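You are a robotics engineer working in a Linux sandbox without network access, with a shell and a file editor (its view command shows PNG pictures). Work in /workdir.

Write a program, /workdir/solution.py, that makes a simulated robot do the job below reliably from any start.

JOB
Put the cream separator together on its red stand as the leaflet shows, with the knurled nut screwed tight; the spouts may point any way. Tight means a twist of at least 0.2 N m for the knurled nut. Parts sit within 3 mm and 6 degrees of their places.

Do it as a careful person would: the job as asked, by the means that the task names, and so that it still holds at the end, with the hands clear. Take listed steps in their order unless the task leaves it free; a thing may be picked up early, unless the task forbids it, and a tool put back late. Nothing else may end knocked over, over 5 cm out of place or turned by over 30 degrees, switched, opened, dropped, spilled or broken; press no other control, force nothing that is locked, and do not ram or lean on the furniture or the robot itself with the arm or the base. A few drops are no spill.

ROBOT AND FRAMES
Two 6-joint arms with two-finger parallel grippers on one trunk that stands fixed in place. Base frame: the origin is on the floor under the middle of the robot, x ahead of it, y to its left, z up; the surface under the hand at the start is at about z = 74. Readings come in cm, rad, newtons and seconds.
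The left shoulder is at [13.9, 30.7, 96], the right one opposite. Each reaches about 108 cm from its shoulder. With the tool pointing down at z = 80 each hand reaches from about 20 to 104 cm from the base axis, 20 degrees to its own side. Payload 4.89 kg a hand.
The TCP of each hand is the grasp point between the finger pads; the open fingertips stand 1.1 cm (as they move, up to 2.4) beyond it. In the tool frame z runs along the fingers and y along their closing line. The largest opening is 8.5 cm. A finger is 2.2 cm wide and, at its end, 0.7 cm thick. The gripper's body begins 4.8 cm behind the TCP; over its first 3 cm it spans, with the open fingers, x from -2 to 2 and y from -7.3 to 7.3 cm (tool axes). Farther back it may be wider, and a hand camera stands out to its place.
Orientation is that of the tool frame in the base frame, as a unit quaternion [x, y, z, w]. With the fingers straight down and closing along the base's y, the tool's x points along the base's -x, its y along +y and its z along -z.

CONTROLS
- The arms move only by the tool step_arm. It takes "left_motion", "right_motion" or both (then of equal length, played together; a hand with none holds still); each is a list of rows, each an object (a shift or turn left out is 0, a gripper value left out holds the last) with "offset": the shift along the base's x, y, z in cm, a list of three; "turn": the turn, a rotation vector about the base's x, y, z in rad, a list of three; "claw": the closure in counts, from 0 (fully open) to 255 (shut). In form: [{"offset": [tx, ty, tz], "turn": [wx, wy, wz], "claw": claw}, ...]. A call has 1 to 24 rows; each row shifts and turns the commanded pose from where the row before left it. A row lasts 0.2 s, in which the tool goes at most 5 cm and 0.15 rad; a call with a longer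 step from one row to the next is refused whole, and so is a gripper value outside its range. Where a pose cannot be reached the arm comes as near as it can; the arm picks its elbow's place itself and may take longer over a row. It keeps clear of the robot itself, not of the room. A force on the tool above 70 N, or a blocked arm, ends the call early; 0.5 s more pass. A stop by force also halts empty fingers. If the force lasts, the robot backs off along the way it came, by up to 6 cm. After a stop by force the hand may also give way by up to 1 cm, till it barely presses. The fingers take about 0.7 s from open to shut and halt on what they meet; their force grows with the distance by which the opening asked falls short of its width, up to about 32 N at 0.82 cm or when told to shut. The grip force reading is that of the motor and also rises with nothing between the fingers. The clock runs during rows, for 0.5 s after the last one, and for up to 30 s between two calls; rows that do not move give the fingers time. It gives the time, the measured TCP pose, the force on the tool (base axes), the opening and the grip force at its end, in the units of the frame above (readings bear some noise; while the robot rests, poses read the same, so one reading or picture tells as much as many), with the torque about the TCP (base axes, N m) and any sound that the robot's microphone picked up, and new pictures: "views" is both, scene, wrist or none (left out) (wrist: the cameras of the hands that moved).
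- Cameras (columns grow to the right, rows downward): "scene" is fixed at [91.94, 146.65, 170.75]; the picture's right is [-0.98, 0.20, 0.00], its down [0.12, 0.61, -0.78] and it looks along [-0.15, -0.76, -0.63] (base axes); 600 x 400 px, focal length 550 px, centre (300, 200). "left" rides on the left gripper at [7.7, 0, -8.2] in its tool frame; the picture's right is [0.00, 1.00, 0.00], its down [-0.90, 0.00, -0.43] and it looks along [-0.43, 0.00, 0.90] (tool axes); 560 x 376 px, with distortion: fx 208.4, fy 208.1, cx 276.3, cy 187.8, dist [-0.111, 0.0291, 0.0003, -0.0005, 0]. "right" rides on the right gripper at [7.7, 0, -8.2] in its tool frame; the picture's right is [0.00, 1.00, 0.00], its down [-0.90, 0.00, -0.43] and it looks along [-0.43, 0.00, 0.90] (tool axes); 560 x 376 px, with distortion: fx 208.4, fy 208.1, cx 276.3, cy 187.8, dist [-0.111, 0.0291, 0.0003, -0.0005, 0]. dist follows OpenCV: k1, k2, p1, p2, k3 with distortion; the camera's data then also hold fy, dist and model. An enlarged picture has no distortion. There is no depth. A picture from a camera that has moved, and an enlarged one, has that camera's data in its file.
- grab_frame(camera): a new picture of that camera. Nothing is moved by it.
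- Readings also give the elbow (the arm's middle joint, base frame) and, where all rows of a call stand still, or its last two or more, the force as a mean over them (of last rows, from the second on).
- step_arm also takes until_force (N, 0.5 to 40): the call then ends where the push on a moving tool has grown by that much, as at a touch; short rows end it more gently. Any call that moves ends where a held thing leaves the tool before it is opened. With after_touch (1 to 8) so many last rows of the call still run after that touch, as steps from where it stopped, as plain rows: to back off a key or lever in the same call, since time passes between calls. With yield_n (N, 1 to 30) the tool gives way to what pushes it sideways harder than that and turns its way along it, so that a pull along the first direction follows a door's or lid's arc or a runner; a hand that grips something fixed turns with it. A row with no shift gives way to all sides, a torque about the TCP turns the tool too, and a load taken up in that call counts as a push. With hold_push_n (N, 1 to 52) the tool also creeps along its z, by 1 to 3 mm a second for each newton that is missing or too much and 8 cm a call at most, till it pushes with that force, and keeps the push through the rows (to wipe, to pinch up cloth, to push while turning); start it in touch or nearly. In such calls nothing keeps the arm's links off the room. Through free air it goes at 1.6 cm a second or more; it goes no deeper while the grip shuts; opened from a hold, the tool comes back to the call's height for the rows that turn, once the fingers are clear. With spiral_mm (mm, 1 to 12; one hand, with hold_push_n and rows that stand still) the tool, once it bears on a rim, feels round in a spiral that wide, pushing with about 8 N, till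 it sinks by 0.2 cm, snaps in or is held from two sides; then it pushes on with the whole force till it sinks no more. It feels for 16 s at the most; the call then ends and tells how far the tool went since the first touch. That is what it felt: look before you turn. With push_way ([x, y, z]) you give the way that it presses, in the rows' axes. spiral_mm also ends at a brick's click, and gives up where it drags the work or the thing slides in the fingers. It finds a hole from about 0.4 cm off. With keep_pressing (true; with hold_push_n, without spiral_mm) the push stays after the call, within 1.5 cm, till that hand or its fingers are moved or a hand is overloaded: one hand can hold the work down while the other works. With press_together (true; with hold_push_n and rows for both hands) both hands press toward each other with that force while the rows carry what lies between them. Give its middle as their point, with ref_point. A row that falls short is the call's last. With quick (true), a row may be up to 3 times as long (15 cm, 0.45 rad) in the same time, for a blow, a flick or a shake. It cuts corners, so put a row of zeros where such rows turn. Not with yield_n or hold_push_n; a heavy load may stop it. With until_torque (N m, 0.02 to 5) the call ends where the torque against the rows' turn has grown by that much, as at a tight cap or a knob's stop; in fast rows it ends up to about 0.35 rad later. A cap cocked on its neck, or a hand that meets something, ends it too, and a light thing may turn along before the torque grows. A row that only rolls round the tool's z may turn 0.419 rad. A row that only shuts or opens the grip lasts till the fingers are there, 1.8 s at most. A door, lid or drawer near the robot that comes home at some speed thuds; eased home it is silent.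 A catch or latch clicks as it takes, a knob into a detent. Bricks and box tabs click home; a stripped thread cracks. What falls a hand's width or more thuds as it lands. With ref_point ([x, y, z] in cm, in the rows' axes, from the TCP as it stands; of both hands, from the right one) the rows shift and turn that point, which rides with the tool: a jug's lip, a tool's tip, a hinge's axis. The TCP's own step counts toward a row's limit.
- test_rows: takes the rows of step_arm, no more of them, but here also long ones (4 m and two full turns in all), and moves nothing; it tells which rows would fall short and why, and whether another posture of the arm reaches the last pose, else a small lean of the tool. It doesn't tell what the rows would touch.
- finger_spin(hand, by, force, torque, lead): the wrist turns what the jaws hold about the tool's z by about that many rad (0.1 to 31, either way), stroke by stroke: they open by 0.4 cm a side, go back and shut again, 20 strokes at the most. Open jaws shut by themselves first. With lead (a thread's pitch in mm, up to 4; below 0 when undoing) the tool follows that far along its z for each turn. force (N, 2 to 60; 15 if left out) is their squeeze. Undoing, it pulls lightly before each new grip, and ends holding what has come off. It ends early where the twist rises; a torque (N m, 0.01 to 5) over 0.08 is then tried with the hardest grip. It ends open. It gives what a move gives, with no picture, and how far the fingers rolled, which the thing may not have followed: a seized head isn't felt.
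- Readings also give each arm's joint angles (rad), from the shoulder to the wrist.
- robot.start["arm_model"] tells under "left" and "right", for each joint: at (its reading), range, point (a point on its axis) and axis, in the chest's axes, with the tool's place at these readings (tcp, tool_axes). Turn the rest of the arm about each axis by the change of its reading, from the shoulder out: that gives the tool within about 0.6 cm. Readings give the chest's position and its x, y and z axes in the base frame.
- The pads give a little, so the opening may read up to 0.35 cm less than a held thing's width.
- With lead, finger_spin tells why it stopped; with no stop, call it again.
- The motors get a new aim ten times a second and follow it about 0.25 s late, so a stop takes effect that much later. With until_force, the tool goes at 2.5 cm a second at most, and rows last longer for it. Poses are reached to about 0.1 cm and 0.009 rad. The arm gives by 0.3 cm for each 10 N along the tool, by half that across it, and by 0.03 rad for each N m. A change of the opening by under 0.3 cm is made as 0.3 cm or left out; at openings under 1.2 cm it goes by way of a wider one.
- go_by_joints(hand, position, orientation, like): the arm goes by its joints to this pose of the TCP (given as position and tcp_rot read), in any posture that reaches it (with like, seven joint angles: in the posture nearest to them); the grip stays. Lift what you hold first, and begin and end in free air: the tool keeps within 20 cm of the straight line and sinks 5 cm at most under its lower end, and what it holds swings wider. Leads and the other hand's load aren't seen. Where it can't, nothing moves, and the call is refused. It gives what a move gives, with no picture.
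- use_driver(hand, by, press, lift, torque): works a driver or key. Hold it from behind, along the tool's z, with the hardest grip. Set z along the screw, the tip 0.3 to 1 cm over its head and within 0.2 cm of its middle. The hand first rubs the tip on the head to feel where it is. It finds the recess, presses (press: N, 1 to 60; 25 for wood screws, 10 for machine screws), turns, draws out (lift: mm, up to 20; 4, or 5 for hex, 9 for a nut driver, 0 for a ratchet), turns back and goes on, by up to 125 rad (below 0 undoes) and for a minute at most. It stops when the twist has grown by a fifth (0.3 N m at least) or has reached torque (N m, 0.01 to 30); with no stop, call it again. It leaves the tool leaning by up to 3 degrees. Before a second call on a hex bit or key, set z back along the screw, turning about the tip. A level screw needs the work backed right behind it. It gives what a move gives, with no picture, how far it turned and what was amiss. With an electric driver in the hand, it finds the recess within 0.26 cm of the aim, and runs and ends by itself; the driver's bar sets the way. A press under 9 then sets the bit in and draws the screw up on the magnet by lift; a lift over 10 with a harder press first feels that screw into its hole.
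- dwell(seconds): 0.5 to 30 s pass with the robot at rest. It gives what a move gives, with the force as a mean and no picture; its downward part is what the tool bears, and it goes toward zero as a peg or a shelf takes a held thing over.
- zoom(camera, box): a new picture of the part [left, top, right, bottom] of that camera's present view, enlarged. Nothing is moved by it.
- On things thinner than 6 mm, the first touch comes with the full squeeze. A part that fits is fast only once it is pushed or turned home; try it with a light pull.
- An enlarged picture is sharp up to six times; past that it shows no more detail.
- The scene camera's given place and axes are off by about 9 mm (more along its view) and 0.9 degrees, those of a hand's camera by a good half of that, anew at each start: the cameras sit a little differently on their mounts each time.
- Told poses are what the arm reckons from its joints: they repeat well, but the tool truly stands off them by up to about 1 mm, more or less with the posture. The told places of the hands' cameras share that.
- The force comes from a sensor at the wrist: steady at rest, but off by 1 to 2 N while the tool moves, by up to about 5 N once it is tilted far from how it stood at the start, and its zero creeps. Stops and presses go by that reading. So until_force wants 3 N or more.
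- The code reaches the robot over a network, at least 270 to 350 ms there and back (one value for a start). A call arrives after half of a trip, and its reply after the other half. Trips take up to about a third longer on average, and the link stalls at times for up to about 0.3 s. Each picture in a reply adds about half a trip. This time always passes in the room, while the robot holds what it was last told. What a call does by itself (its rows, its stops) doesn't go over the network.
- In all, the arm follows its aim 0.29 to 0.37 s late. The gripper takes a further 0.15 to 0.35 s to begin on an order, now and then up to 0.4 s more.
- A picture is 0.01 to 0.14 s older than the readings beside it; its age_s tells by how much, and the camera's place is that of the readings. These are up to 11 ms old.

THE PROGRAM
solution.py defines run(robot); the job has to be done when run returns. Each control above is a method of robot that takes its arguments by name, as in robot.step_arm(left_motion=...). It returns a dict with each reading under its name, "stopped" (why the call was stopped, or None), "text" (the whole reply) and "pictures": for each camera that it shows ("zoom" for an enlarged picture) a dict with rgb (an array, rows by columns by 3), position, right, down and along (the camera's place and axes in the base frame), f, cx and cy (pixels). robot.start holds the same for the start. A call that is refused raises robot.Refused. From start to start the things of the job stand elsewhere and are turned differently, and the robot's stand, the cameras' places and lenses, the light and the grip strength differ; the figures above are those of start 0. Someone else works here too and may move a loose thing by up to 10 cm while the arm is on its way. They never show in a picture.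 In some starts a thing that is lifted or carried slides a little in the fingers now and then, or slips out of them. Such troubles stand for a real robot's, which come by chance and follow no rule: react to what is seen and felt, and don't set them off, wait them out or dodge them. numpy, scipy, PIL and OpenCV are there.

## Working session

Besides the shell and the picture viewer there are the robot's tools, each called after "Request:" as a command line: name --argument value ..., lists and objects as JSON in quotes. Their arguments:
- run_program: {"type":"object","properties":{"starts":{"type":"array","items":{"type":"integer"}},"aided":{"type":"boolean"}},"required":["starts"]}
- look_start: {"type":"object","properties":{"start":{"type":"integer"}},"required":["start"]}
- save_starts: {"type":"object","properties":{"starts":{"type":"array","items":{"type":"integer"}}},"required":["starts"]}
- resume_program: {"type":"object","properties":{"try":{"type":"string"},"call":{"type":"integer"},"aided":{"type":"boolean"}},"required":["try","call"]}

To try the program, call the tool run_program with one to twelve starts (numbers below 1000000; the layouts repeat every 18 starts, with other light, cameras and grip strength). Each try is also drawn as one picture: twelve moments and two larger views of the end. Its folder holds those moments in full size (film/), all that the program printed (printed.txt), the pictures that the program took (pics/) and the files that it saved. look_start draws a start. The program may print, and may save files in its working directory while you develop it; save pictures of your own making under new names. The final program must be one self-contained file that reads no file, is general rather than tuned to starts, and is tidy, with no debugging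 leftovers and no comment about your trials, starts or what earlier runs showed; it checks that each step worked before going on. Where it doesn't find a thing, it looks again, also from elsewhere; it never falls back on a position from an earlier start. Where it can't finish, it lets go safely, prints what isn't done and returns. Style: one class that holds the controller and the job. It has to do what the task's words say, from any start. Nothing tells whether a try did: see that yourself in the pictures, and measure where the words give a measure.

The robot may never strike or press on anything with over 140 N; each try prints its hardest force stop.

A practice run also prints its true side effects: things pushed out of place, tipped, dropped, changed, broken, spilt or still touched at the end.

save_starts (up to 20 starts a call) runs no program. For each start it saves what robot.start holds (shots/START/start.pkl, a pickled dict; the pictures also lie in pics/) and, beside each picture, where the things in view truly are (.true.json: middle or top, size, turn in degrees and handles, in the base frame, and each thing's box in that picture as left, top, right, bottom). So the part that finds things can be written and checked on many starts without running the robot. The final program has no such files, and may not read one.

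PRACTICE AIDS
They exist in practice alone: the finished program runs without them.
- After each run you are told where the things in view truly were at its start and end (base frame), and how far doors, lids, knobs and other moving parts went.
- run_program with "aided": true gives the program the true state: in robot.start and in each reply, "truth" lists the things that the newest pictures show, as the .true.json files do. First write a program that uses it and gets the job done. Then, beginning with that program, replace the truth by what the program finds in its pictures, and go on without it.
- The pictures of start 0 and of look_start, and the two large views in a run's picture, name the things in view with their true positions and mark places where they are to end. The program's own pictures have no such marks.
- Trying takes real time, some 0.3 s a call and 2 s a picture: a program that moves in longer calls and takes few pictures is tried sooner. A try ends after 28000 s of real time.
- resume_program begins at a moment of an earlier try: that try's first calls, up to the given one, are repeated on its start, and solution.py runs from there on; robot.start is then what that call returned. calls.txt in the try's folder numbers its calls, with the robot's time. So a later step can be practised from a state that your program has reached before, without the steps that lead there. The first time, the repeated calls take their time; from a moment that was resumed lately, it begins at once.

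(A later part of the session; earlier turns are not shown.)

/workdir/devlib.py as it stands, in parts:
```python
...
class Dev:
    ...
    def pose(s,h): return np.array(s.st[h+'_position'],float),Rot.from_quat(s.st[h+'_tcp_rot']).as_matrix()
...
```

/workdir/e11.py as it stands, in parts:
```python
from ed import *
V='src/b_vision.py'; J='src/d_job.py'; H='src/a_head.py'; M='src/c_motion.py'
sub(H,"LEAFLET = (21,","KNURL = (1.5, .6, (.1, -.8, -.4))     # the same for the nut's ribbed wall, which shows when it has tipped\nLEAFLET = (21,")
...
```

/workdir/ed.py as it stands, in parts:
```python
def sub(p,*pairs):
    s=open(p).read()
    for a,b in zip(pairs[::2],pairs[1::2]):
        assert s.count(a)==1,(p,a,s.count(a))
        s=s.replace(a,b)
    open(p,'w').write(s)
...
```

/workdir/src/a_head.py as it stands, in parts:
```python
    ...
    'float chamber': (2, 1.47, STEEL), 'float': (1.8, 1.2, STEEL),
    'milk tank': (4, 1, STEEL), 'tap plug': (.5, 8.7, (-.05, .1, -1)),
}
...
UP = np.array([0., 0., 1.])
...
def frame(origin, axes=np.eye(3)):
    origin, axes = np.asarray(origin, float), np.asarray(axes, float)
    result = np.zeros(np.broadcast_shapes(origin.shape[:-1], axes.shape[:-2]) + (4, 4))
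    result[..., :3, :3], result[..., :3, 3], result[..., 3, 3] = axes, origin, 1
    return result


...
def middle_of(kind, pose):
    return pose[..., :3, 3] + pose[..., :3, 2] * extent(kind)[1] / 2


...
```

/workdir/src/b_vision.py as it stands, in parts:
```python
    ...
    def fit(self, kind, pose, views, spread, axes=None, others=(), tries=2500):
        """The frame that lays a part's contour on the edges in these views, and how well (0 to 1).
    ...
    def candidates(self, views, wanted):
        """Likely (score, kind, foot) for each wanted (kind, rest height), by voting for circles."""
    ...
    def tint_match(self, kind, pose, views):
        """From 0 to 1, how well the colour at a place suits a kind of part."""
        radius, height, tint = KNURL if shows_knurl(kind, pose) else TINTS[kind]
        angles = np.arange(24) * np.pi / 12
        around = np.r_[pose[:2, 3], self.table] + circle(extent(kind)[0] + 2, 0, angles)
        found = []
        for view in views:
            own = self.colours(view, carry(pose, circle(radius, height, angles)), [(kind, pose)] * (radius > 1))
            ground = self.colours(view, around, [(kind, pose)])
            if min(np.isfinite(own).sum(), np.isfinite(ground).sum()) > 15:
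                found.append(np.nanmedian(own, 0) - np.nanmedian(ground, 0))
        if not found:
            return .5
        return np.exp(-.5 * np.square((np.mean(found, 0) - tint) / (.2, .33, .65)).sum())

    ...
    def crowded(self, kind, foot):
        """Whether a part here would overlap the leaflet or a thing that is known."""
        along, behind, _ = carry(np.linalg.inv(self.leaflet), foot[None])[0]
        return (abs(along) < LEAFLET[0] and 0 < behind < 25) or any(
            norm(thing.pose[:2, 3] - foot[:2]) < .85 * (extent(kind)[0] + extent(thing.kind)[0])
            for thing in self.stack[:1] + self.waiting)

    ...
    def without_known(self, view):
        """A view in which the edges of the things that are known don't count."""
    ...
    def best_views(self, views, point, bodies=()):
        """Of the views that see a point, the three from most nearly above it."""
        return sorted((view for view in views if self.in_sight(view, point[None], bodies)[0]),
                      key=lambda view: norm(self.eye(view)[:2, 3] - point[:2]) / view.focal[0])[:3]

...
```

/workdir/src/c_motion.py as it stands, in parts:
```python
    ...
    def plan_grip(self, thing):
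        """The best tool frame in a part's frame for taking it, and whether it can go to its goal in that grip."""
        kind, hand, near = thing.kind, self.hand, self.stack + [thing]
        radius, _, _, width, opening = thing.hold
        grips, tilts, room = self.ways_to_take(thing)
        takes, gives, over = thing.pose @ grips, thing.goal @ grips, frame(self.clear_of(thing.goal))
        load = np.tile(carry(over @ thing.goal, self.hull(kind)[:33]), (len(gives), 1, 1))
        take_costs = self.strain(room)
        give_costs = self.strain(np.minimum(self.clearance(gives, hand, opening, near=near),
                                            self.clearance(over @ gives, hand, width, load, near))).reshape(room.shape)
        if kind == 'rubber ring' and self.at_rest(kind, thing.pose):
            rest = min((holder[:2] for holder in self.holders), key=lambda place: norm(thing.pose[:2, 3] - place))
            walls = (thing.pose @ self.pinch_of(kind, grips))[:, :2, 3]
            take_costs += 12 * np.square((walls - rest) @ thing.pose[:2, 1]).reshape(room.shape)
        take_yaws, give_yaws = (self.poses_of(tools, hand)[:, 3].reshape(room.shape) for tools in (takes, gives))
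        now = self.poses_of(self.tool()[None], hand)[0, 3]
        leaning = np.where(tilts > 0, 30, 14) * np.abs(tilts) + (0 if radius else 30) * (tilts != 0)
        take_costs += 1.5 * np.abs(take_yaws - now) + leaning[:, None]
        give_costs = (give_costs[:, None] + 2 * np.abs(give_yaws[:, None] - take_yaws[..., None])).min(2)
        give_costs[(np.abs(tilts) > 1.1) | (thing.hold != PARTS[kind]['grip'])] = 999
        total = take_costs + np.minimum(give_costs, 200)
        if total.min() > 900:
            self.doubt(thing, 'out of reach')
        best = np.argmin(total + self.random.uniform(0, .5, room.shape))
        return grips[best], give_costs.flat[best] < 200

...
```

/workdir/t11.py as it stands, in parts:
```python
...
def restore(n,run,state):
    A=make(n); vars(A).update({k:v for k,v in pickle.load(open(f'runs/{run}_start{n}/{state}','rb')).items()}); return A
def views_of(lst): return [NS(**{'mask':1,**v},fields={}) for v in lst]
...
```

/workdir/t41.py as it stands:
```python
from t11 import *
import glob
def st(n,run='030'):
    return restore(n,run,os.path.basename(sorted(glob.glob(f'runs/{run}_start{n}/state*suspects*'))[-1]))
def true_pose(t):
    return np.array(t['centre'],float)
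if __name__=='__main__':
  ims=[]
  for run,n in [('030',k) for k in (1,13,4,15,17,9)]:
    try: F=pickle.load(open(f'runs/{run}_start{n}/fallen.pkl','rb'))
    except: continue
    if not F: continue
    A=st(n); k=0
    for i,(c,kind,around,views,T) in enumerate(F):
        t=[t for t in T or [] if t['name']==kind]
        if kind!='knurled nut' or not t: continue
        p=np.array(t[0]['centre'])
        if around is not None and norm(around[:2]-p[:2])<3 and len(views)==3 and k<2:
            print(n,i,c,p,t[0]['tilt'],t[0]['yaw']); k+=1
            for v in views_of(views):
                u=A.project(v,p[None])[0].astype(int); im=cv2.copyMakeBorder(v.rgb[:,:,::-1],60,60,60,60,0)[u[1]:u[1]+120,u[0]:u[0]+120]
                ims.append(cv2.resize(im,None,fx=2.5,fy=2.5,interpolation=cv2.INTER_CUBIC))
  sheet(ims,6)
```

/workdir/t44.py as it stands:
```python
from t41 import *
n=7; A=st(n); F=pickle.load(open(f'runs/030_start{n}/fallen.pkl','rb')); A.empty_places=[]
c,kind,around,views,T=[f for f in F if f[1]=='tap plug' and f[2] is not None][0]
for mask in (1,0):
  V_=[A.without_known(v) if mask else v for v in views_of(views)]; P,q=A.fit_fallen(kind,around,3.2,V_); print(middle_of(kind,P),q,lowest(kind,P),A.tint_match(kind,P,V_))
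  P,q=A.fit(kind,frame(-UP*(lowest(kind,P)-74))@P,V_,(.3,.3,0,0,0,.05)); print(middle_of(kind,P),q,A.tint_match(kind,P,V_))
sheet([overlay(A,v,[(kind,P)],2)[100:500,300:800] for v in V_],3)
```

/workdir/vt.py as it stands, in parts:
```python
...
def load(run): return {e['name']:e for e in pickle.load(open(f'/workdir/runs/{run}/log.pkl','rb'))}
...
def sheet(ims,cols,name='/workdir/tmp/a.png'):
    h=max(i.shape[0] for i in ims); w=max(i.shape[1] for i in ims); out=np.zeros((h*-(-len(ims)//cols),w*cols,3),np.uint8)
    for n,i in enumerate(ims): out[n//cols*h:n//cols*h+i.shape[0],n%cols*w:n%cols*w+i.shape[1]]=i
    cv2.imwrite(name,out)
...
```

```bash
cd /workdir; cat > e12.py <<'E'
from ed import *
V='src/b_vision.py'; J='src/d_job.py'; H='src/a_head.py'; M='src/c_motion.py'
sub(H,"(.5, 8.7, (-.05, .1, -1))","(.5, 8.7, (-.15, .28, -1.2))")
sub(V,"around = np.r_[pose[:2, 3], self.table] + circle","around = np.r_[middle_of(kind, pose)[:2], self.table] + circle")
sub(M,"""        leaning = np.where(tilts > 0, 30, 14) * np.abs(tilts) + (0 if radius else 30) * (tilts != 0)
""","""        awkward = tilts < 0 if kind == 'tap plug' else tilts > 0     # from overhead, the plug's knob hides its foot
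        leaning = np.where(awkward, 30, 14) * np.abs(tilts) + (0 if radius else 30) * (tilts != 0)
""")
E
python3 e12.py; python3 t44.py; cat > t46.py <<'E'
from t41 import *
A=restore(8,'030','state119_suspects.pkl'); S=pickle.load(open('runs/030_start8/seen.pkl','rb')); print(A.lost_at,[len(s) for s in S])
V_=views_of(S[-8]+S[-6]); sheet([v.rgb[:,:,::-1] for v in V_],3)
for s in S[-8:-5]:
    V_=views_of(s); c=A.candidates([A.without_known(v) for v in V_],[('milk tank',0)]); print([(round(a,2),f[:2].round(1)) for a,_,f in c[:2]])
    P=frame([93,65,74]); near=A.best_views(V_,P[:3,3]+UP*7.95); print(len(near))
    if near: P,q=A.fit('milk tank',P,near,(.15,.15,0,0,0,0),tries=30); print(q,A.tint_match('milk tank',P,near), A.crowded('milk tank',P[:3,3]))
E
python3 t46.py
```

```text
[ 29.81 -26.92  74.95] 0.6521590763909346 74.11092367383856 0.7255012037346994
[ 29.81 -26.9   74.83] 0.6942205700714319 0.7289032041136877
[ 29.82 -26.92  74.95] 0.6466908079400363 74.12135667195896 0.7281139322195285
[ 29.81 -26.9   74.83] 0.6896074539341163 0.7246736814294539
{'milk tank': array([93.31, 65.07, 77.01])} [10, 2, 4, 4, 2, 4, 4, 4, 4, 2, 2, 2, 4, 4]
[(0.36, array([43.7, 20. ])), (0.35, array([ 61., -13.]))]
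0
[(0.67, array([92.8, 64.9])), (0.39, array([63.4, 19.5]))]
2
0.7798274685205339 0.20275017011035004 False
[(0.66, array([92.8, 64.9])), (0.32, array([ 94.6, -16. ]))]
3
0.75246744427682 0.5559963781556908 False
```

View /workdir/tmp/a.png

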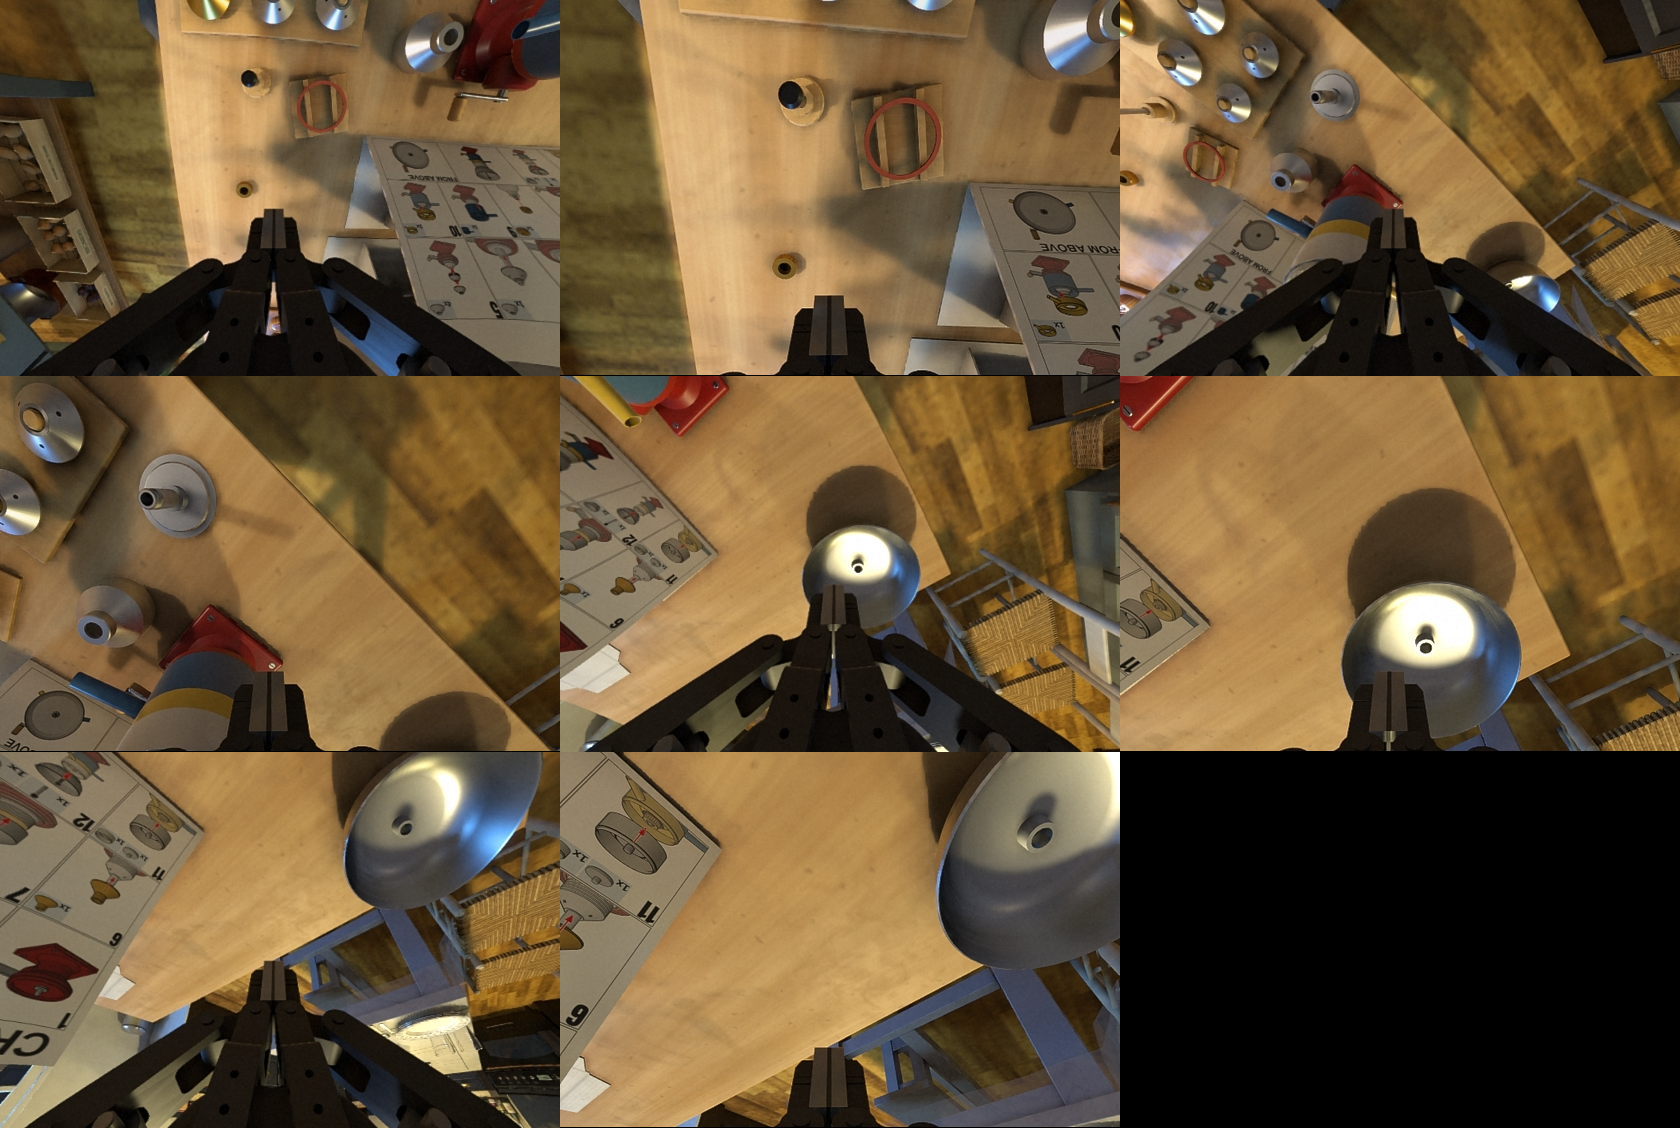

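```bash
cd /workdir && ls && wc -l src/*.py && cat build.sh && cat plan.py
```

```text
__pycache__
build.sh
dev.py
devlib.py
dl.py
e1.py
e10.py
e11.py
e12.py
e2.py
e3.py
e4.py
e5.py
e6.py
e7.py
e8.py
e9.py
ed.py
final_v1.py
fl.py
geo.py
mock.py
montage.py
pics
plan.py
runs
sep.py
shots
solution.py
src
src_v1
src_v2
start0
t1.py
t10.py
t11.py
t12.py
t13.py
t14.py
t15.py
t16.py
t17.py
t18.py
t19.py
t2.py
t20.py
t21.py
t22.py
t23.py
t24.py
t25.py
t26.py
t27.py
t28.py
t29.py
t3.py
t30.py
t31.py
t32.py
t33.py
t34.py
t35.py
t36.py
t37.py
t38.py
t39.py
t4.py
t40.py
t41.py
t42.py
t43.py
t44.py
t45.py
t46.py
t5.py
t6.py
t7.py
t8.py
t9.py
tmp
vt.py
  235 src/a_head.py
  467 src/b_vision.py
  403 src/c_motion.py
  618 src/d_job.py
 1723 total
#!/bin/sh
cd /workdir; cat src/*.py > sep.py
if [ "$1" = final ]; then cp sep.py solution.py; else cat sep.py dev.py > solution.py; fi
python3 -m py_compile solution.py
RESUME = None
ATTEMPTS = 8
SLACKS = {'necked disc': .8, 'bowl hood': .4, 'knurled nut': .5}
def tweak(which, d):
    d.go_on = True; d.no_tighten = True
    if which in (8, 0, 3, 12, 7, 2):
        d.only = ['skim milk spout', 'cream spout', 'float chamber', 'float', 'milk tank', 'tap plug']
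        d.drops = {'tap plug': {8: [4, 1], 0: [2, 0], 3: [5, 2], 7: [3, 1], 12: [6, 3], 2: [0, 4]}[which]}
        if which in (7, 2, 0): d.drops['float'] = [1.9]
    else:
        d.only = ['bowl bottom'] + 5 * ['skimming disc'] + ['necked disc', 'bowl hood', 'knurled nut']
        d.drops = {'knurled nut': [1.5, 6]}
        if which in (1, 13, 4): d.drops['bowl hood'] = [1.3]
        else: d.drops['skimming disc'] = [0., None, 0., None, 0., None, 0., None, 1.9]
        if which in (15, 4): d.drops['bowl bottom'] = [1.2]
        if which in (1, 17): d.drops['necked disc'] = [1.7]
```

```bash
cd /workdir && cat src/a_head.py && cat src/b_vision.py
```

```text
"""Puts the cream separator together on its red stand, in the leaflet's order.

Every part is a body of revolution, so it is found and measured by the circles that it shows
to the hand camera. Lengths are in cm. A frame is a 4 x 4 matrix; a part's frame lies in the
middle of its foot. A tool pose is (x, y, z, yaw, lean about x, lean about y), with the yaw
unwrapped so that the last wrist joint stays within its range between two poses.
"""
import itertools
from contextlib import suppress
from types import SimpleNamespace

import cv2
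import numpy as np
from scipy.ndimage import gaussian_filter1d, minimum_filter1d
from scipy.optimize import least_squares
from scipy.spatial.transform import Rotation
from scipy.special import jv

# outline: the section (radius, height); rims: the circles that show as edges, side_rims: from the side;
# rest, seat: the foot's height over the table while waiting and when fitted;
# drop: how far over its seat it is let go; onto: the part that guides it in;
# holder: (radius, height) of what it waits on, cues: its circles;
# lies: the tilts, in degrees, in which it may come to rest after a fall;
# grip: radius of the pinched wall (0: across the middle), lowest and highest point of the
# pads' contact, width held, opening before; pipe: (height, length) of a spout's pipe.
PARTS = {
    'stand': dict(
        outline=[(0, 0), (3.5, 0), (5.6, 7.6), (5.6, 8.1), (5.13, 8.82), (4.69, 8.82), (4.69, 7.85),
                 (1.2, 7.85), (1.2, 8.5), (.48, 8.5), (.48, 10.1), (.3, 10.24), (0, 10.24)],
        rims=[(5.095, 8.79), (4.66, 8.79), (1.19, 8.47)], rest=0),
    'bowl bottom': dict(
        outline=[(0, 0), (3.9, 0), (3.9, .45), (3.25, .45), (3.1, 1.1), (1.15, 1.1), (1.15, 3), (.8, 3),
                 (.8, 7.95), (.75, 9.3), (0, 9.3)],
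        rims=[(3.9, .45), (3.1, 1.1), (.75, 9.3), (.47, 9.3)], lies=(12, 110),
        rest=0, seat=8.5, onto='stand', grip=(0, 6.2, 9.3, 1.6, 4.5)),
    'rubber ring': dict(
        outline=[(3.35, 0), (3.8, 0), (3.8, .3), (3.35, .3)], rims=[(3.8, .3), (3.35, .3)], lies=range(10, 91, 10),
        rest=2, seat=8.95, drop=1.15, onto='bowl bottom', holder=(6, 2), grip=(3.575, -.4, .3, .4, 1.8)),
    'skimming disc': dict(
        outline=[(2.55, 0), (2.9, 0), (2.9, .25), (1.15, 2.05), (.85, 2.05), (.85, 1.75)],
        rims=[(2.9, .25), (1.15, 2.05), (.85, 2.05)], lies=range(10, 181, 10),
        rest=2.45, seat=9.95, onto='bowl bottom', holder=(1, 5.2), grip=(0, -.6, 1, 5.76, 7.2)),
    'necked disc': dict(
        outline=[(2.55, 0), (2.9, 0), (2.9, .25), (1.15, 2.05), (1.15, 3.6), (.85, 3.6), (.85, 1.75)],
        rims=[(2.9, .25), (1.15, 3.6), (.85, 3.6)], lies=range(10, 181, 10),
        rest=2.45, seat=12.45, onto='bowl bottom', holder=(1, 5.2), grip=(0, 2.25, 3.6, 2.3, 4.5)),
    'bowl hood': dict(
        outline=[(0, 0), (3.6, 0), (3.6, 3.7), (1.6, 5.73), (1.6, 7.1), (1.5, 7.2), (0, 7.2)],
        rims=[(3.6, 3.7), (3.6, 0), (1.5, 7.2), (.85, 7.2)], lies=(12, 90, 120, 180),
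        rest=0, seat=9.15, onto='bowl bottom', grip=(0, 5.9, 7.2, 3.17, 5.2)),
    'knurled nut': dict(
        outline=[(0, 0), (1.5, 0), (1.5, 1.1), (1.42, 1.2), (0, 1.2)],
        rims=[(1.42, 1.2), (.82, 1.2), (1.5, 0)], lies=(20, 45, 70, 90),
        rest=0, seat=16.45, onto='bowl bottom', grip=(0, .25, 1.2, 2.95, 5)),
    'skim milk spout': dict(
        outline=[(5.2, 0), (5.55, 0), (5.55, 6.6), (5.45, 6.75), (5.15, 7.08), (4.9, 7.08), (5.1, 4.2),
                 (3.25, 6.06), (3.05, 6.06), (5.2, 3.6)],
        rims=[(5.12, 7.08), (3.25, 6.06), (3.05, 6.06), (5.55, 0)],
        rest=0, seat=8.12, drop=.18, onto='stand', grip=(5.25, 5.75, 7.08, .75, 1.9), pipe=(5.05, 11.45)),
    'cream spout': dict(
        outline=[(5.2, 0), (5.55, 0), (5.55, 2.8), (5.15, 3.24), (4.9, 3.24), (5.1, 1), (1.97, 1.98),
                 (1.97, 1.7), (5.2, .5)],
        rims=[(5.15, 3.24), (1.97, 1.98), (5.55, 0)],
        rest=0, seat=14.5, drop=.1, onto='skim milk spout', grip=(5.3, 1.75, 3.24, .77, 2.2), pipe=(1.2, 10.5)),
    'float chamber': dict(
        outline=[(5.2, 0), (5.6, 0), (5.6, 4), (5.2, 4.65), (4.95, 4.65), (5.1, 1.47), (3.3, 1.47),
                 (3.3, 2.4), (3.1, 2.4), (3.1, 1.47), (0, 1.47), (0, 1.2), (5.2, 1.2)],
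        rims=[(5.2, 4.65), (3.22, 2.4), (.27, 1.47), (5.6, 0)],
        rest=0, seat=17.03, drop=.12, onto='cream spout', grip=(5.3, 2.85, 4.65, .72, 2.2)),
    'float': dict(
        outline=[(0, 0), (2.8, 0), (2.8, 1.1), (2.73, 1.2), (.65, 1.2), (.65, 2.75), (.61, 2.8), (0, 2.8)],
        rims=[(2.73, 1.2), (2.8, 0), (.61, 2.8)], lies=(15, 143, 180),
        rest=0, seat=18.55, onto='float chamber', grip=(0, 1.45, 2.8, 1.3, 3.2)),
    'milk tank': dict(
        outline=[(0, 0), (5.5, 0), (8.3, 4), (9.15, 7.95), (8.85, 7.95), (8, 4), (5.3, .95), (1.12, .95),
                 (1.12, 3), (0, 3)],
        rims=[(9.1, 7.95), (1.12, 3), (.72, 3)],
        rest=0, seat=21.08, drop=.12, onto='float chamber', grip=(8.6, 5.45, 7.95, .45, 2.4), flare=.17),
    'tap plug': dict(
        outline=[(0, 0), (.35, 0), (.55, .55), (.55, 2), (.4, 2.2), (.4, 7.6), (.6, 7.6), (.9, 7.8),
                 (.9, 9.15), (.57, 9.5), (0, 9.5)],
        rims=[(.9, 9.15), (.9, 7.8)], side_rims=[(.57, 9.5), (.6, 7.6)], cues=[(2.2, -.1), (1.2, 2.05)],
        lies=(87.5, 110), rest=.8, seat=22.3, onto='milk tank', holder=(2.2, 2.9), grip=(0, 7.7, 9.5, 1.8, 4)),
    # The two ends that have to meet closely, each as it sits in the tap plug's frame when that is home.
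    'plug foot': dict(
        outline=[(0, 0), (.35, 0), (.55, .55), (.55, 2), (.4, 2.2), (.4, 4.5), (0, 4.5)], rims=[(.51, .41)]),
    'tube': dict(outline=[(0, 0), (1.12, 0), (1.12, 1.8), (0, 1.8)], rims=[(1.12, 1.8), (.72, 1.8)]),
}
ORDER = (['bowl bottom', 'rubber ring'] + 5 * ['skimming disc'] +
         ['necked disc', 'bowl hood', 'knurled nut', 'skim milk spout', 'cream spout',
          'float chamber', 'float', 'milk tank', 'tap plug'])
# Where a part shows its colour (radius, height), and that colour against the table's as the
# logarithms of red to green, blue to green and brightness.
STEEL = (-.18, .3, .05)
TINTS = {
    'bowl bottom': (2.3, 1.1, STEEL), 'rubber ring': (3.57, .3, (.37, 0, -.4)),
    'skimming disc': (2, 1.2, STEEL), 'necked disc': (2, 1.2, (.08, -.6, -.5)),
    'bowl hood': (2.6, 4.75, STEEL), 'knurled nut': (1.15, 1.2, (0, -.2, -.1)),
    'skim milk spout': (4, 5.4, (-.5, .6, -1.1)), 'cream spout': (3.2, 1.65, (0, -.55, -.2)),
    'float chamber': (2, 1.47, STEEL), 'float': (1.8, 1.2, STEEL),
    'milk tank': (4, 1, STEEL), 'tap plug': (.5, 8.7, (-.15, .28, -1.2)),
}
KNURL = (1.5, .6, (.1, -.6, -.45))    # the same for the nut's ribbed wall, which shows when it has tipped
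LEAFLET = (21, 15.1, 26.5)     # half its width, how far back and how high its top edge is
DISC_PITCH = .5                # how much higher each skimming disc sits than the last
TIGHT = .35                    # N m on the nut; the job asks for 0.2
SLACK = .22                    # how far from its seat a fitted part may be; the job allows 0.3
ATTEMPTS = 12                  # for each part
TABLE = 74.0                   # first guess of the table's height
DOWN = np.diag([-1., 1., -1.])
UP = np.array([0., 0., 1.])
TURNS = np.arange(24) * np.pi / 12


def combinations(*choices):
    """One row for each way to pick a value from each of these."""
    return np.array(list(itertools.product(*choices)), float)


def spin(vector):
    """Rotation matrices of rotation vectors."""
    vector = np.asarray(vector, float)
    return Rotation.from_rotvec(vector.reshape(-1, 3)).as_matrix().reshape(vector.shape + (3,))


def frame(origin, axes=np.eye(3)):
    origin, axes = np.asarray(origin, float), np.asarray(axes, float)
    result = np.zeros(np.broadcast_shapes(origin.shape[:-1], axes.shape[:-2]) + (4, 4))
    result[..., :3, :3], result[..., :3, 3], result[..., 3, 3] = axes, origin, 1
    return result


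def carry(frames, points):
    """Points given in these frames, as seen from outside."""
    return points @ np.swapaxes(frames[..., :3, :3], -1, -2) + frames[..., None, :3, 3]


def norm(vectors):
    return np.sqrt(np.square(vectors).sum(-1))


def unit(vectors):
    return vectors / (norm(vectors)[..., None] + 1e-9)


def circle(radius, height, angles):
    return np.stack(np.broadcast_arrays(radius * np.cos(angles), radius * np.sin(angles), height), -1)


def swing(axis):
    """Rotation vectors of the shortest turns from straight up to these axes."""
    return unit(np.cross(UP, axis)) * np.arccos(np.clip(axis[..., 2:], -1, 1))


def upright(pose):
    """A frame's axes after the shortest turn that sets it upright."""
    return spin(-swing(pose[:3, 2])) @ pose[:3, :3]


def turned(angles):
    """Frames turned about the upright by these angles."""
    return frame(np.zeros(3), spin(np.asarray(angles)[..., None] * UP))


def tool_frames(poses):
    lean = np.concatenate([poses[..., 4:], np.zeros_like(poses[..., :1])], -1)
    return frame(poses[..., :3], spin(poses[..., 3:4] * UP) @ spin(lean) @ DOWN)


def fingertip(gap):
    """How far the fingertips stand beyond the TCP at this opening."""
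    return 5.715 * np.sqrt(1 - (gap / 11.43 - .1028) ** 2) - 3.283


def extent(kind):
    """A part's radius and height."""
    return np.max(PARTS[kind]['outline'], 0)


def is_wide(kind):
    return extent(kind)[0] > 5


def tilt_of(pose):
    return np.arccos(np.clip(pose[..., 2, 2], -1, 1))


def shows_knurl(kind, pose):
    return kind == 'knurled nut' and tilt_of(pose) > .5


def middle_of(kind, pose):
    return pose[..., :3, 3] + pose[..., :3, 2] * extent(kind)[1] / 2


def lowest(kind, pose):
    """The height of a part's lowest point."""
    radii, heights = np.transpose(PARTS[kind]['outline'])
    return pose[..., 2, 3] + np.min(heights * pose[..., 2, 2:3] - radii * norm(pose[..., None, :2, 2]), -1)


def laid(kind, axes):
    """Frames with these axes for a part that rests on the level of the origin, its middle over it."""
    poses = frame(-axes[..., 2] * extent(kind)[1] / 2, axes)
    poses[..., 2, 3] -= lowest(kind, poses)
    return poses


def hold_for(kind, pose):
    """A part's grip as in PARTS; one that lies on its head is taken across its foot instead."""
    width = 2 * extent(kind)[0]
    return (0, -.6, 1, width, min(width + 1.4, 8.5)) if pose[2, 2] < -.42 else PARTS[kind]['grip']


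class Assembler:
    """Holds the controller and the job."""

    def __init__(self, robot):
        self.robot = robot
        self.state = robot.start
        self.random = np.random.default_rng(0)
        self.hand, self.helper = 'left', 'right'
        self.table = TABLE
        self.mount_error = np.zeros(6)
        self.leaflet = None
        self.first_looks = []
        self.stack = []
        self.waiting = []
        self.holders = []
        self.homes = {}
        self.held = None
        self.lost_at = {}
        self.empty_places = []
        self.unreached = []
        self.sections = {kind: self.section(kind) for kind in PARTS}

    # ------------------------------------------------------------------ pictures

    def tool(self, hand=None):
        hand = hand or self.hand
        return frame(self.state[hand + '_position'],
                     Rotation.from_quat(self.state[hand + '_tcp_rot']).as_matrix())

    def gap(self, hand=None):
        return self.state[(hand or self.hand) + '_finger_gap']

    def view_of(self, picture, camera):
        """A picture with its camera's data and the boxes of the fingers that hide part of it."""
        boxes = []
        if camera != 'scene':
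            half = self.gap(camera) / 2
            tip = fingertip(2 * half)
            for side in (1, -1):
                for x, inner, outer, back, end in ((1.25, half - .12, half + 1, 4, -.15),
                                                   (1.55, half - .12, half + 2.2, 7, 2.9),
                                                   (2.1, 0, half + 4, 11, 4.9)):
                    boxes.append((self.tool(camera), (-x, side * inner, tip - back), (x, side * outer, tip - end)))
        axes = np.array([picture['right'], picture['down'], picture['along']]).T
        return SimpleNamespace(rgb=picture['rgb'], place=frame(picture['position'], axes), camera=camera,
                               focal=np.array([picture['f'], picture.get('fy', picture['f'])]),
                               centre=np.array([picture['cx'], picture['cy']]),
                               dist=picture.get('dist', (0, 0)), boxes=boxes, mask=1, fields={})

    def eye(self, view):
        """The frame of a view's camera, corrected for how the working hand's camera truly sits."""
        if view.camera != self.hand:
            return view.place
        return view.place @ frame(self.mount_error[:3], spin(self.mount_error[3:]))

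    def project(self, view, points):
        eye = self.eye(view)
        local = (points - eye[:3, 3]) @ eye[:3, :3]
        flat = local[..., :2] / np.maximum(local[..., 2:], .01)
        square = np.minimum(np.square(flat).sum(-1, keepdims=True), 9)
        return view.centre + view.focal * flat * (1 + view.dist[0] * square + view.dist[1] * square ** 2)

    def zoom(self, box):
        reply = self.robot.zoom(camera=self.hand, box=[int(round(edge)) for edge in box])
        return self.view_of(reply['pictures']['zoom'], self.hand)

    def wide_view(self):
        return self.view_of(self.robot.grab_frame(camera=self.hand)['pictures'][self.hand], self.hand)

    def close_view(self, kind, pose):
        """An enlarged picture of the place where a part is thought to be."""
        lens = self.view_of(self.robot.start['pictures'][self.hand], self.hand)
        start = frame(self.robot.start[self.hand + '_position'],
                      Rotation.from_quat(self.robot.start[self.hand + '_tcp_rot']).as_matrix())
        lens.place = self.tool() @ np.linalg.inv(start) @ lens.place
        angles = np.arange(12) * np.pi / 6
        points = np.vstack([circle(r + 1.5, z, angles) for r, z in PARTS[kind]['outline']])
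        size = np.array(lens.rgb.shape[1::-1])
        pixels = np.clip(self.project(lens, carry(pose, points)), 0, size)
        half = size * max(np.max(np.ptp(pixels, axis=0) / size), 1 / 6) / 2
        middle = np.clip((pixels.min(0) + pixels.max(0)) / 2, half, size - half)
        return self.zoom([*(middle - half), *(middle + half)])

    @staticmethod
    def edge_field(rgb, blur):
        """Per pixel, the gradient's doubled direction and its energy, scaled so that faint edges have 1."""
        image = cv2.GaussianBlur(np.sqrt(rgb.astype(np.float32) + 8), (0, 0), blur)
        dx, dy = (cv2.Sobel(image, -1, *order) * (.6 * blur) for order in ((1, 0), (0, 1)))
        xx, yy, xy = (cv2.transform(product, np.ones((1, 3))) for product in (dx * dx, dy * dy, dx * dy))
        return np.dstack([xx - yy, 2 * xy, xx + yy])

    def edges_at(self, view, pixels, normals, blur):
        """How well edges at these pixels agree with these normals (-1 to 1), and how strong they are."""
< truncated lines 308-461 >
... 1, .5, 0, 0, 0)) for view in views]
        good = [(view, pose) for view, (pose, quality) in zip(views, poses) if quality > .4]
        if len(good) < 3:
            return False
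        views, poses = zip(*good)
        guess = np.r_[np.zeros(6), stand.pose[:2, 3], TABLE]
        spread = np.r_[.4, .4, .4, .01, .01, .01, 9, 9, .05]
        change = np.zeros(9)

        def apply(x):
            values = guess + x * spread
            self.mount_error, stand.pose, self.table = values[:6], frame(values[6:]), values[8]

        def residuals(x):
            apply(x)
            return np.r_[self.misfit(stand.pose, views, matches), x]

        centres = [self.project(view, carry(pose, circle(5, 8.8, np.arange(4) * np.pi / 2))) for view, pose in good]

        def rough(x):
            apply(x)
            marks = carry(stand.pose, circle(5, 8.8, np.arange(4) * np.pi / 2))
            return np.r_[np.ravel([self.project(view, marks) - pixels for view, pixels in zip(views, centres)]), x]

        change = least_squares(rough, change, loss='soft_l1').x
        for width in (4, 2.5, 2):
            apply(change)
            matches = [self.match('stand', stand.pose, view, width) for view in views]
            change = least_squares(residuals, change, max_nfev=20).x
        apply(change)
        return self.fit('stand', stand.pose, views, np.zeros(6), tries=9)[1] > .4

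    def find_leaflet(self, views):
        """Finds the leaflet by its four edges. Its frame lies in the middle of its lower edge, y backward."""
        half, back, high = LEAFLET
        corners = np.array([(-half, 0, .4), (half, 0, .4), (half, back, high), (-half, back, high), (-half, 0, .4)])
        shares = (np.arange(14)[:, None, None] + .5) / 14
        points = (corners[:-1] + shares * np.diff(corners, axis=0)).reshape(-1, 3)
        tangents = np.tile(unit(np.diff(corners, axis=0)), (14, 1))

        def frames(guesses):
            return self.stack[0].pose @ turned(guesses[:, 0]) @ frame(np.c_[guesses[:, 1:], np.zeros(len(guesses))])

        guesses = combinations(np.arange(0, 2 * np.pi, .07), np.arange(-12, 13, 3.), np.arange(8, 21, 1.5))
        for blur, scale, keep in ((3., 1, 60), (3., .5, 30), (2., .25, 10), (2., .12, 5), (1., .06, 5), (1., 0, 1)):
            places = frames(guesses)
            spots, ways = carry(places, points), tangents @ np.swapaxes(places[:, :3, :3], 1, 2)
            worth = sum(self.edges_at(view, self.project(view, spots), self.normals(view, spots, ways),
                                      blur)[0].mean(1) for view in views)
            best = np.repeat(guesses[np.argsort(-worth)[:keep]], 1500 // keep, 0)
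            guesses = best + scale * self.random.normal(size=best.shape) * (.04, 2, 1)
        self.leaflet = frames(guesses[:1])[0]
        return worth.max()

    def candidates(self, views, wanted):
        """Likely (score, kind, foot) for each wanted (kind, rest height), by voting for circles."""
        step, cells = .16, 800
        middle = np.r_[self.stack[0].pose[:2, 3], self.table + 3]
        waves = np.fft.fftfreq(cells)[None] + 1j * np.fft.fftfreq(cells)[:, None]
        rings = np.int32(np.abs(waves[:, :cells // 2 + 1]) * 4000 + .5)
        votes = {want: np.zeros((cells, cells), np.float32) for want in wanted}
        weights = {want: np.full((cells, cells), .6, np.float32) for want in wanted}
        for view in views:
            image, valid = self.from_above(view, middle, step, cells)
            field = self.edge_field(image, 1.)
            field = field[..., :2] / (field[..., 2:] + 1) * valid[..., None]
            twist = np.exp(2j * np.angle(waves[:, :cells // 2 + 1]))
            spectrum = np.fft.rfft2(field[..., 0]) * twist.real + np.fft.rfft2(field[..., 1]) * twist.imag
            eye = self.eye(view)[:3, 3] - middle
            nadir = eye[:2] / step + cells / 2 - .5
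            for kind, rest in wanted:
                rims = [rim for rim in PARTS[kind]['rims'] if rim[1] > 0] + PARTS[kind].get('cues', [])
                for radius, height in rims:
                    scale = eye[2] / (eye[2] - (rest + height - 3))
                    size = radius * scale / step
                    kernel = -jv(2, np.arange(3000) / 4000 * 2 * np.pi * size)
                    vote = np.float32(np.fft.irfft2(spectrum * kernel[rings]))
                    cover = cv2.blur(valid, (int(2 * size) | 1,) * 2)
                    share = np.sqrt(radius) / np.sqrt([r for r, _ in rims]).sum()
                    shift = np.c_[np.eye(2) / scale, nadir * (1 - 1 / scale)]
                    votes[kind, rest] += share * cv2.warpAffine(vote, shift, (cells, cells))
                    weights[kind, rest] += share * cv2.warpAffine(cover, shift, (cells, cells))
        found = []
        for kind, rest in wanted:
            worth = np.float32(votes[kind, rest] / weights[kind, rest])
            for _ in range(ORDER.count(kind) + 4):
                _, score, _, cell = cv2.minMaxLoc(worth)
                cv2.circle(worth, cell, 12, 0, -1)
                place = middle[:2] + (np.array(cell) + .5 - cells / 2) * step
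                found.append((score, kind, np.r_[place, self.table + rest]))
        return sorted(found, key=lambda entry: -entry[0])

    def colours(self, view, points, bodies=()):
        """The logarithmic colours, as in TINTS, at points of a view; not a number where it can't see."""
        pixels = np.float32(np.clip(self.project(view, points), -9, 9999))
        red, green, blue = np.log(cv2.remap(view.rgb, pixels[None], None, cv2.INTER_LINEAR)[0] + 8.).T
        return np.where(self.in_sight(view, points, bodies)[:, None], np.c_[red - green, blue - green, green], np.nan)

    def tint_match(self, kind, pose, views):
        """From 0 to 1, how well the colour at a place suits a kind of part."""
        radius, height, tint = KNURL if shows_knurl(kind, pose) else TINTS[kind]
        angles = np.arange(24) * np.pi / 12
        around = np.r_[middle_of(kind, pose)[:2], self.table] + circle(extent(kind)[0] + 2, 0, angles)
        found = []
        for view in views:
            own = self.colours(view, carry(pose, circle(radius, height, angles)), [(kind, pose)] * (radius > 1))
            ground = self.colours(view, around, [(kind, pose)])
            if min(np.isfinite(own).sum(), np.isfinite(ground).sum()) > 15:
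                found.append(np.nanmedian(own, 0) - np.nanmedian(ground, 0))
        if not found:
            return .5
        return np.exp(-.5 * np.square((np.mean(found, 0) - tint) / (.2, .33, .65)).sum())

    def with_heading(self, kind, pose, views):
        """The part's frame with its x along a spout's pipe, or along the rails that bear the ring."""
        if 'pipe' in PARTS[kind]:
            height, length = PARTS[kind]['pipe']
            angles = np.arange(180) * np.pi / 90
            points = carry(pose, circle(np.linspace(6.5, length - .5, 6), height, angles[:, None]))
            ways = circle(1, 0, angles[:, None]) @ pose[:3, :3].T
            colour, edges = np.full(180, .05), np.full(180, .3)
            for view in views:
                hue = self.colours(view, points.reshape(-1, 3), [(kind, pose)])[:, :2] @ TINTS[kind][2][:2]
                hue = hue.reshape(180, -1)
                colour += np.nansum(np.clip(hue - np.fmax(np.roll(hue, 7, 0), np.roll(hue, -7, 0)), -.1, .3), 1)
                aside = .55 * unit(np.cross(ways, points - self.eye(view)[:3, 3]))
                sides = [self.edges_at(view, self.project(view, side), self.normals(view, side, ways), 1.)[0]
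                         for side in (points + aside, points - aside)]
                edges += (np.minimum(*sides) * np.isfinite(hue)).sum(1)
            worth = gaussian_filter1d(np.maximum(colour, 0) * np.maximum(edges, 0), 1, mode='wrap')
            return pose @ turned(angles[np.argmax(worth + .2 * (angles == 0))])
        if kind == 'rubber ring' and self.at_rest(kind, pose):
            inside = np.hypot(*np.mgrid[:64, :64] - 31.5) < 28
            total = np.zeros(2)
            for view in views:
                image, valid = self.from_above(view, pose[:3, 3], .1, 64)
                field = self.edge_field(image, 1.5)
                total += (field[..., :2] / (field[..., 2:] + 3) * valid[..., None])[inside].sum(0)
            return frame(pose[:3, 3]) @ turned(np.arctan2(total[1], total[0]) / 2 + np.pi / 2)
        return pose

    def crowded(self, kind, foot):
        """Whether a part here would overlap the leaflet or a thing that is known."""
        along, behind, _ = carry(np.linalg.inv(self.leaflet), foot[None])[0]
        return (abs(along) < LEAFLET[0] and 0 < behind < 25) or any(
            norm(thing.pose[:2, 3] - foot[:2]) < .85 * (extent(kind)[0] + extent(thing.kind)[0])
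            for thing in self.stack[:1] + self.waiting)

    def missing(self):
        """The kinds of the parts that are neither fitted nor known to be waiting somewhere."""
        kinds = ORDER[len(self.stack) - 1:]
        for thing in self.waiting:
            kinds.remove(thing.kind)
        return kinds

    def without_known(self, view):
        """A view in which the edges of the things that are known don't count."""
        mask = np.ones(view.rgb.shape[:2] + (1,), np.float32) * view.mask
        for thing in self.stack + self.waiting:
            points = carry(thing.pose, np.vstack([circle(r, z, TURNS) for r, z in PARTS[thing.kind]['outline']]))
            if self.in_sight(view, points).any():
                corners = cv2.convexHull(np.int32(np.clip(self.project(view, points), -999, 999)))
                cv2.fillConvexPoly(mask, corners, 0)
                cv2.polylines(mask, [corners], True, 0, 5)
        return SimpleNamespace(**{**vars(view), 'mask': mask, 'fields': {}})

    def only_new(self, view, old):
        """A view in which the edges that an older one from the same place has too don't count."""
        marks = carry(self.eye(view), combinations((-20, 0, 20), (-15, 0, 15), [42]))
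        warp = cv2.findHomography(self.project(old, marks), self.project(view, marks))[0]
        older = cv2.warpPerspective(old.rgb, warp, view.rgb.shape[1::-1], borderMode=cv2.BORDER_REPLICATE)
        now, then = (self.edge_field(rgb, 1.5)[..., 2] for rgb in (view.rgb, older))
        view.mask = np.float32(now > 3 * cv2.dilate(then, None) + .3)[..., None]
        return self.without_known(view)

    def likeness(self, kind, pose, quality, views):
        """From 0 to 1, how well a fit's edges and colour together suit a kind of part."""
        return quality * (.3 + .7 * self.tint_match(kind, pose, views))

    def best_views(self, views, point, bodies=()):
        """Of the views that see a point, the three from most nearly above it."""
        return sorted((view for view in views if self.in_sight(view, point[None], bodies)[0]),
                      key=lambda view: norm(self.eye(view)[:2, 3] - point[:2]) / view.focal[0])[:3]

    def recognise(self, views, fallen=False):
        """Adds the missing parts that these views show upright to the waiting ones."""
        wanted = [(kind, PARTS[kind]['rest']) for kind in dict.fromkeys(self.missing())]
        wanted += [(kind, 0) for kind, rest in wanted if fallen and rest and kind != 'tap plug']
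        views, scored = [self.without_known(view) for view in views], []
        for vote, kind, foot in self.candidates(views, wanted):
            near = self.best_views(views, foot + UP * extent(kind)[1])
            known_empty = any(norm(foot[:2] - place[:2]) < 1.5 for place in self.empty_places)
            if vote > .2 and near and not known_empty and not self.crowded(kind, foot):
                pose, quality = self.fit(kind, frame(foot), near, (.15, .15, 0, 0, 0, 0), tries=30)
                scored.append((self.likeness(kind, pose, quality, near), kind, pose, near))
        for score, kind, pose, near in sorted(scored, key=lambda entry: -entry[0]):
            if score > .4 and kind in self.missing() and not self.crowded(kind, pose[:3, 3]):
                self.waiting.append(SimpleNamespace(kind=kind, pose=self.with_heading(kind, pose, near)))

    def fit_fallen(self, kind, around, reach, views):
        """The best frame for a part within reach of a point, however it lies, and how well it fits."""
        steps = np.arange(-reach, reach + .1, .4)
        spots = np.array(sorted(itertools.product(steps, steps, [0]), key=lambda spot: np.hypot(*spot[:2])))
        spots = spots[norm(spots) < reach + .1] + (*around[:2], self.table)
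        guesses = []
        for tilt in np.radians([0, *PARTS[kind].get('lies', (10, 20, 30))]):
            count = 1 + int(np.sin(tilt) * 9 * max(extent(kind)))
            for heading, lift in itertools.product(np.arange(count) * 2 * np.pi / count, (0, 1)):
                poses = frame(spots + lift * UP) @ laid(kind, spin(heading * UP) @ spin([0, tilt, 0]))
                worth = self.agreement(kind, poses, views, 2., 4)
                guesses.append((worth.max(), poses[worth.argmax()]))
        guesses.sort(key=lambda guess: -guess[0])
        fits = [self.fit(kind, pose, views, (.3, .3, 0, 0, 0, .05), tries=300) for _, pose in guesses[:15]]
        fits.sort(key=lambda fit: -self.likeness(kind, *fit, views))
        for pose, _ in fits[:6]:
            pose, quality = self.fit(kind, pose, views, (.3, .3, .4, .1, .1, .05), tries=1500)
            if lowest(kind, pose) > self.table - .25:
                fits.append((pose, quality - .04))
        return max(fits, key=lambda fit: self.likeness(kind, *fit, views))

    def suspects(self, kind, views):
        """The places where the edges that count in these views are most like those of a fallen part."""
        middle, step, cells = np.r_[self.stack[0].pose[:2, 3], self.table + 1.5], .5, 280
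        total, cover = 0, 1
        for view in views:
            image, valid = self.from_above(SimpleNamespace(**{**vars(view), 'rgb': view.mask}), middle, step, cells)
            total, cover = total + image * valid, cover + valid
        density, found = cv2.GaussianBlur(total / cover, (0, 0), .3 * max(extent(kind)) / step + 1), []
        for _ in range(14):
            cell = cv2.minMaxLoc(density)[3]
            cv2.circle(density, cell, int(5 / step), 0, -1)
            point = middle + np.r_[np.array(cell) + .5 - cells / 2, 0] * step
            near = self.best_views(views, point, self.bodies())
            pose, quality = self.fit_fallen(kind, point, 4, near) if near else (frame(point), 0)
            place = middle_of(kind, pose)
            doubts = sum(norm(place[:2] - other[:2]) < 2 for other in self.empty_places)
            found.append((self.likeness(kind, pose, quality, near) * .8 ** doubts, place))
        places = []
        for _, place in sorted(found, key=lambda entry: -entry[0]):
            if all(norm(place - other) > 3 for other in places):
                places.append(place)
        return places[:4]
```

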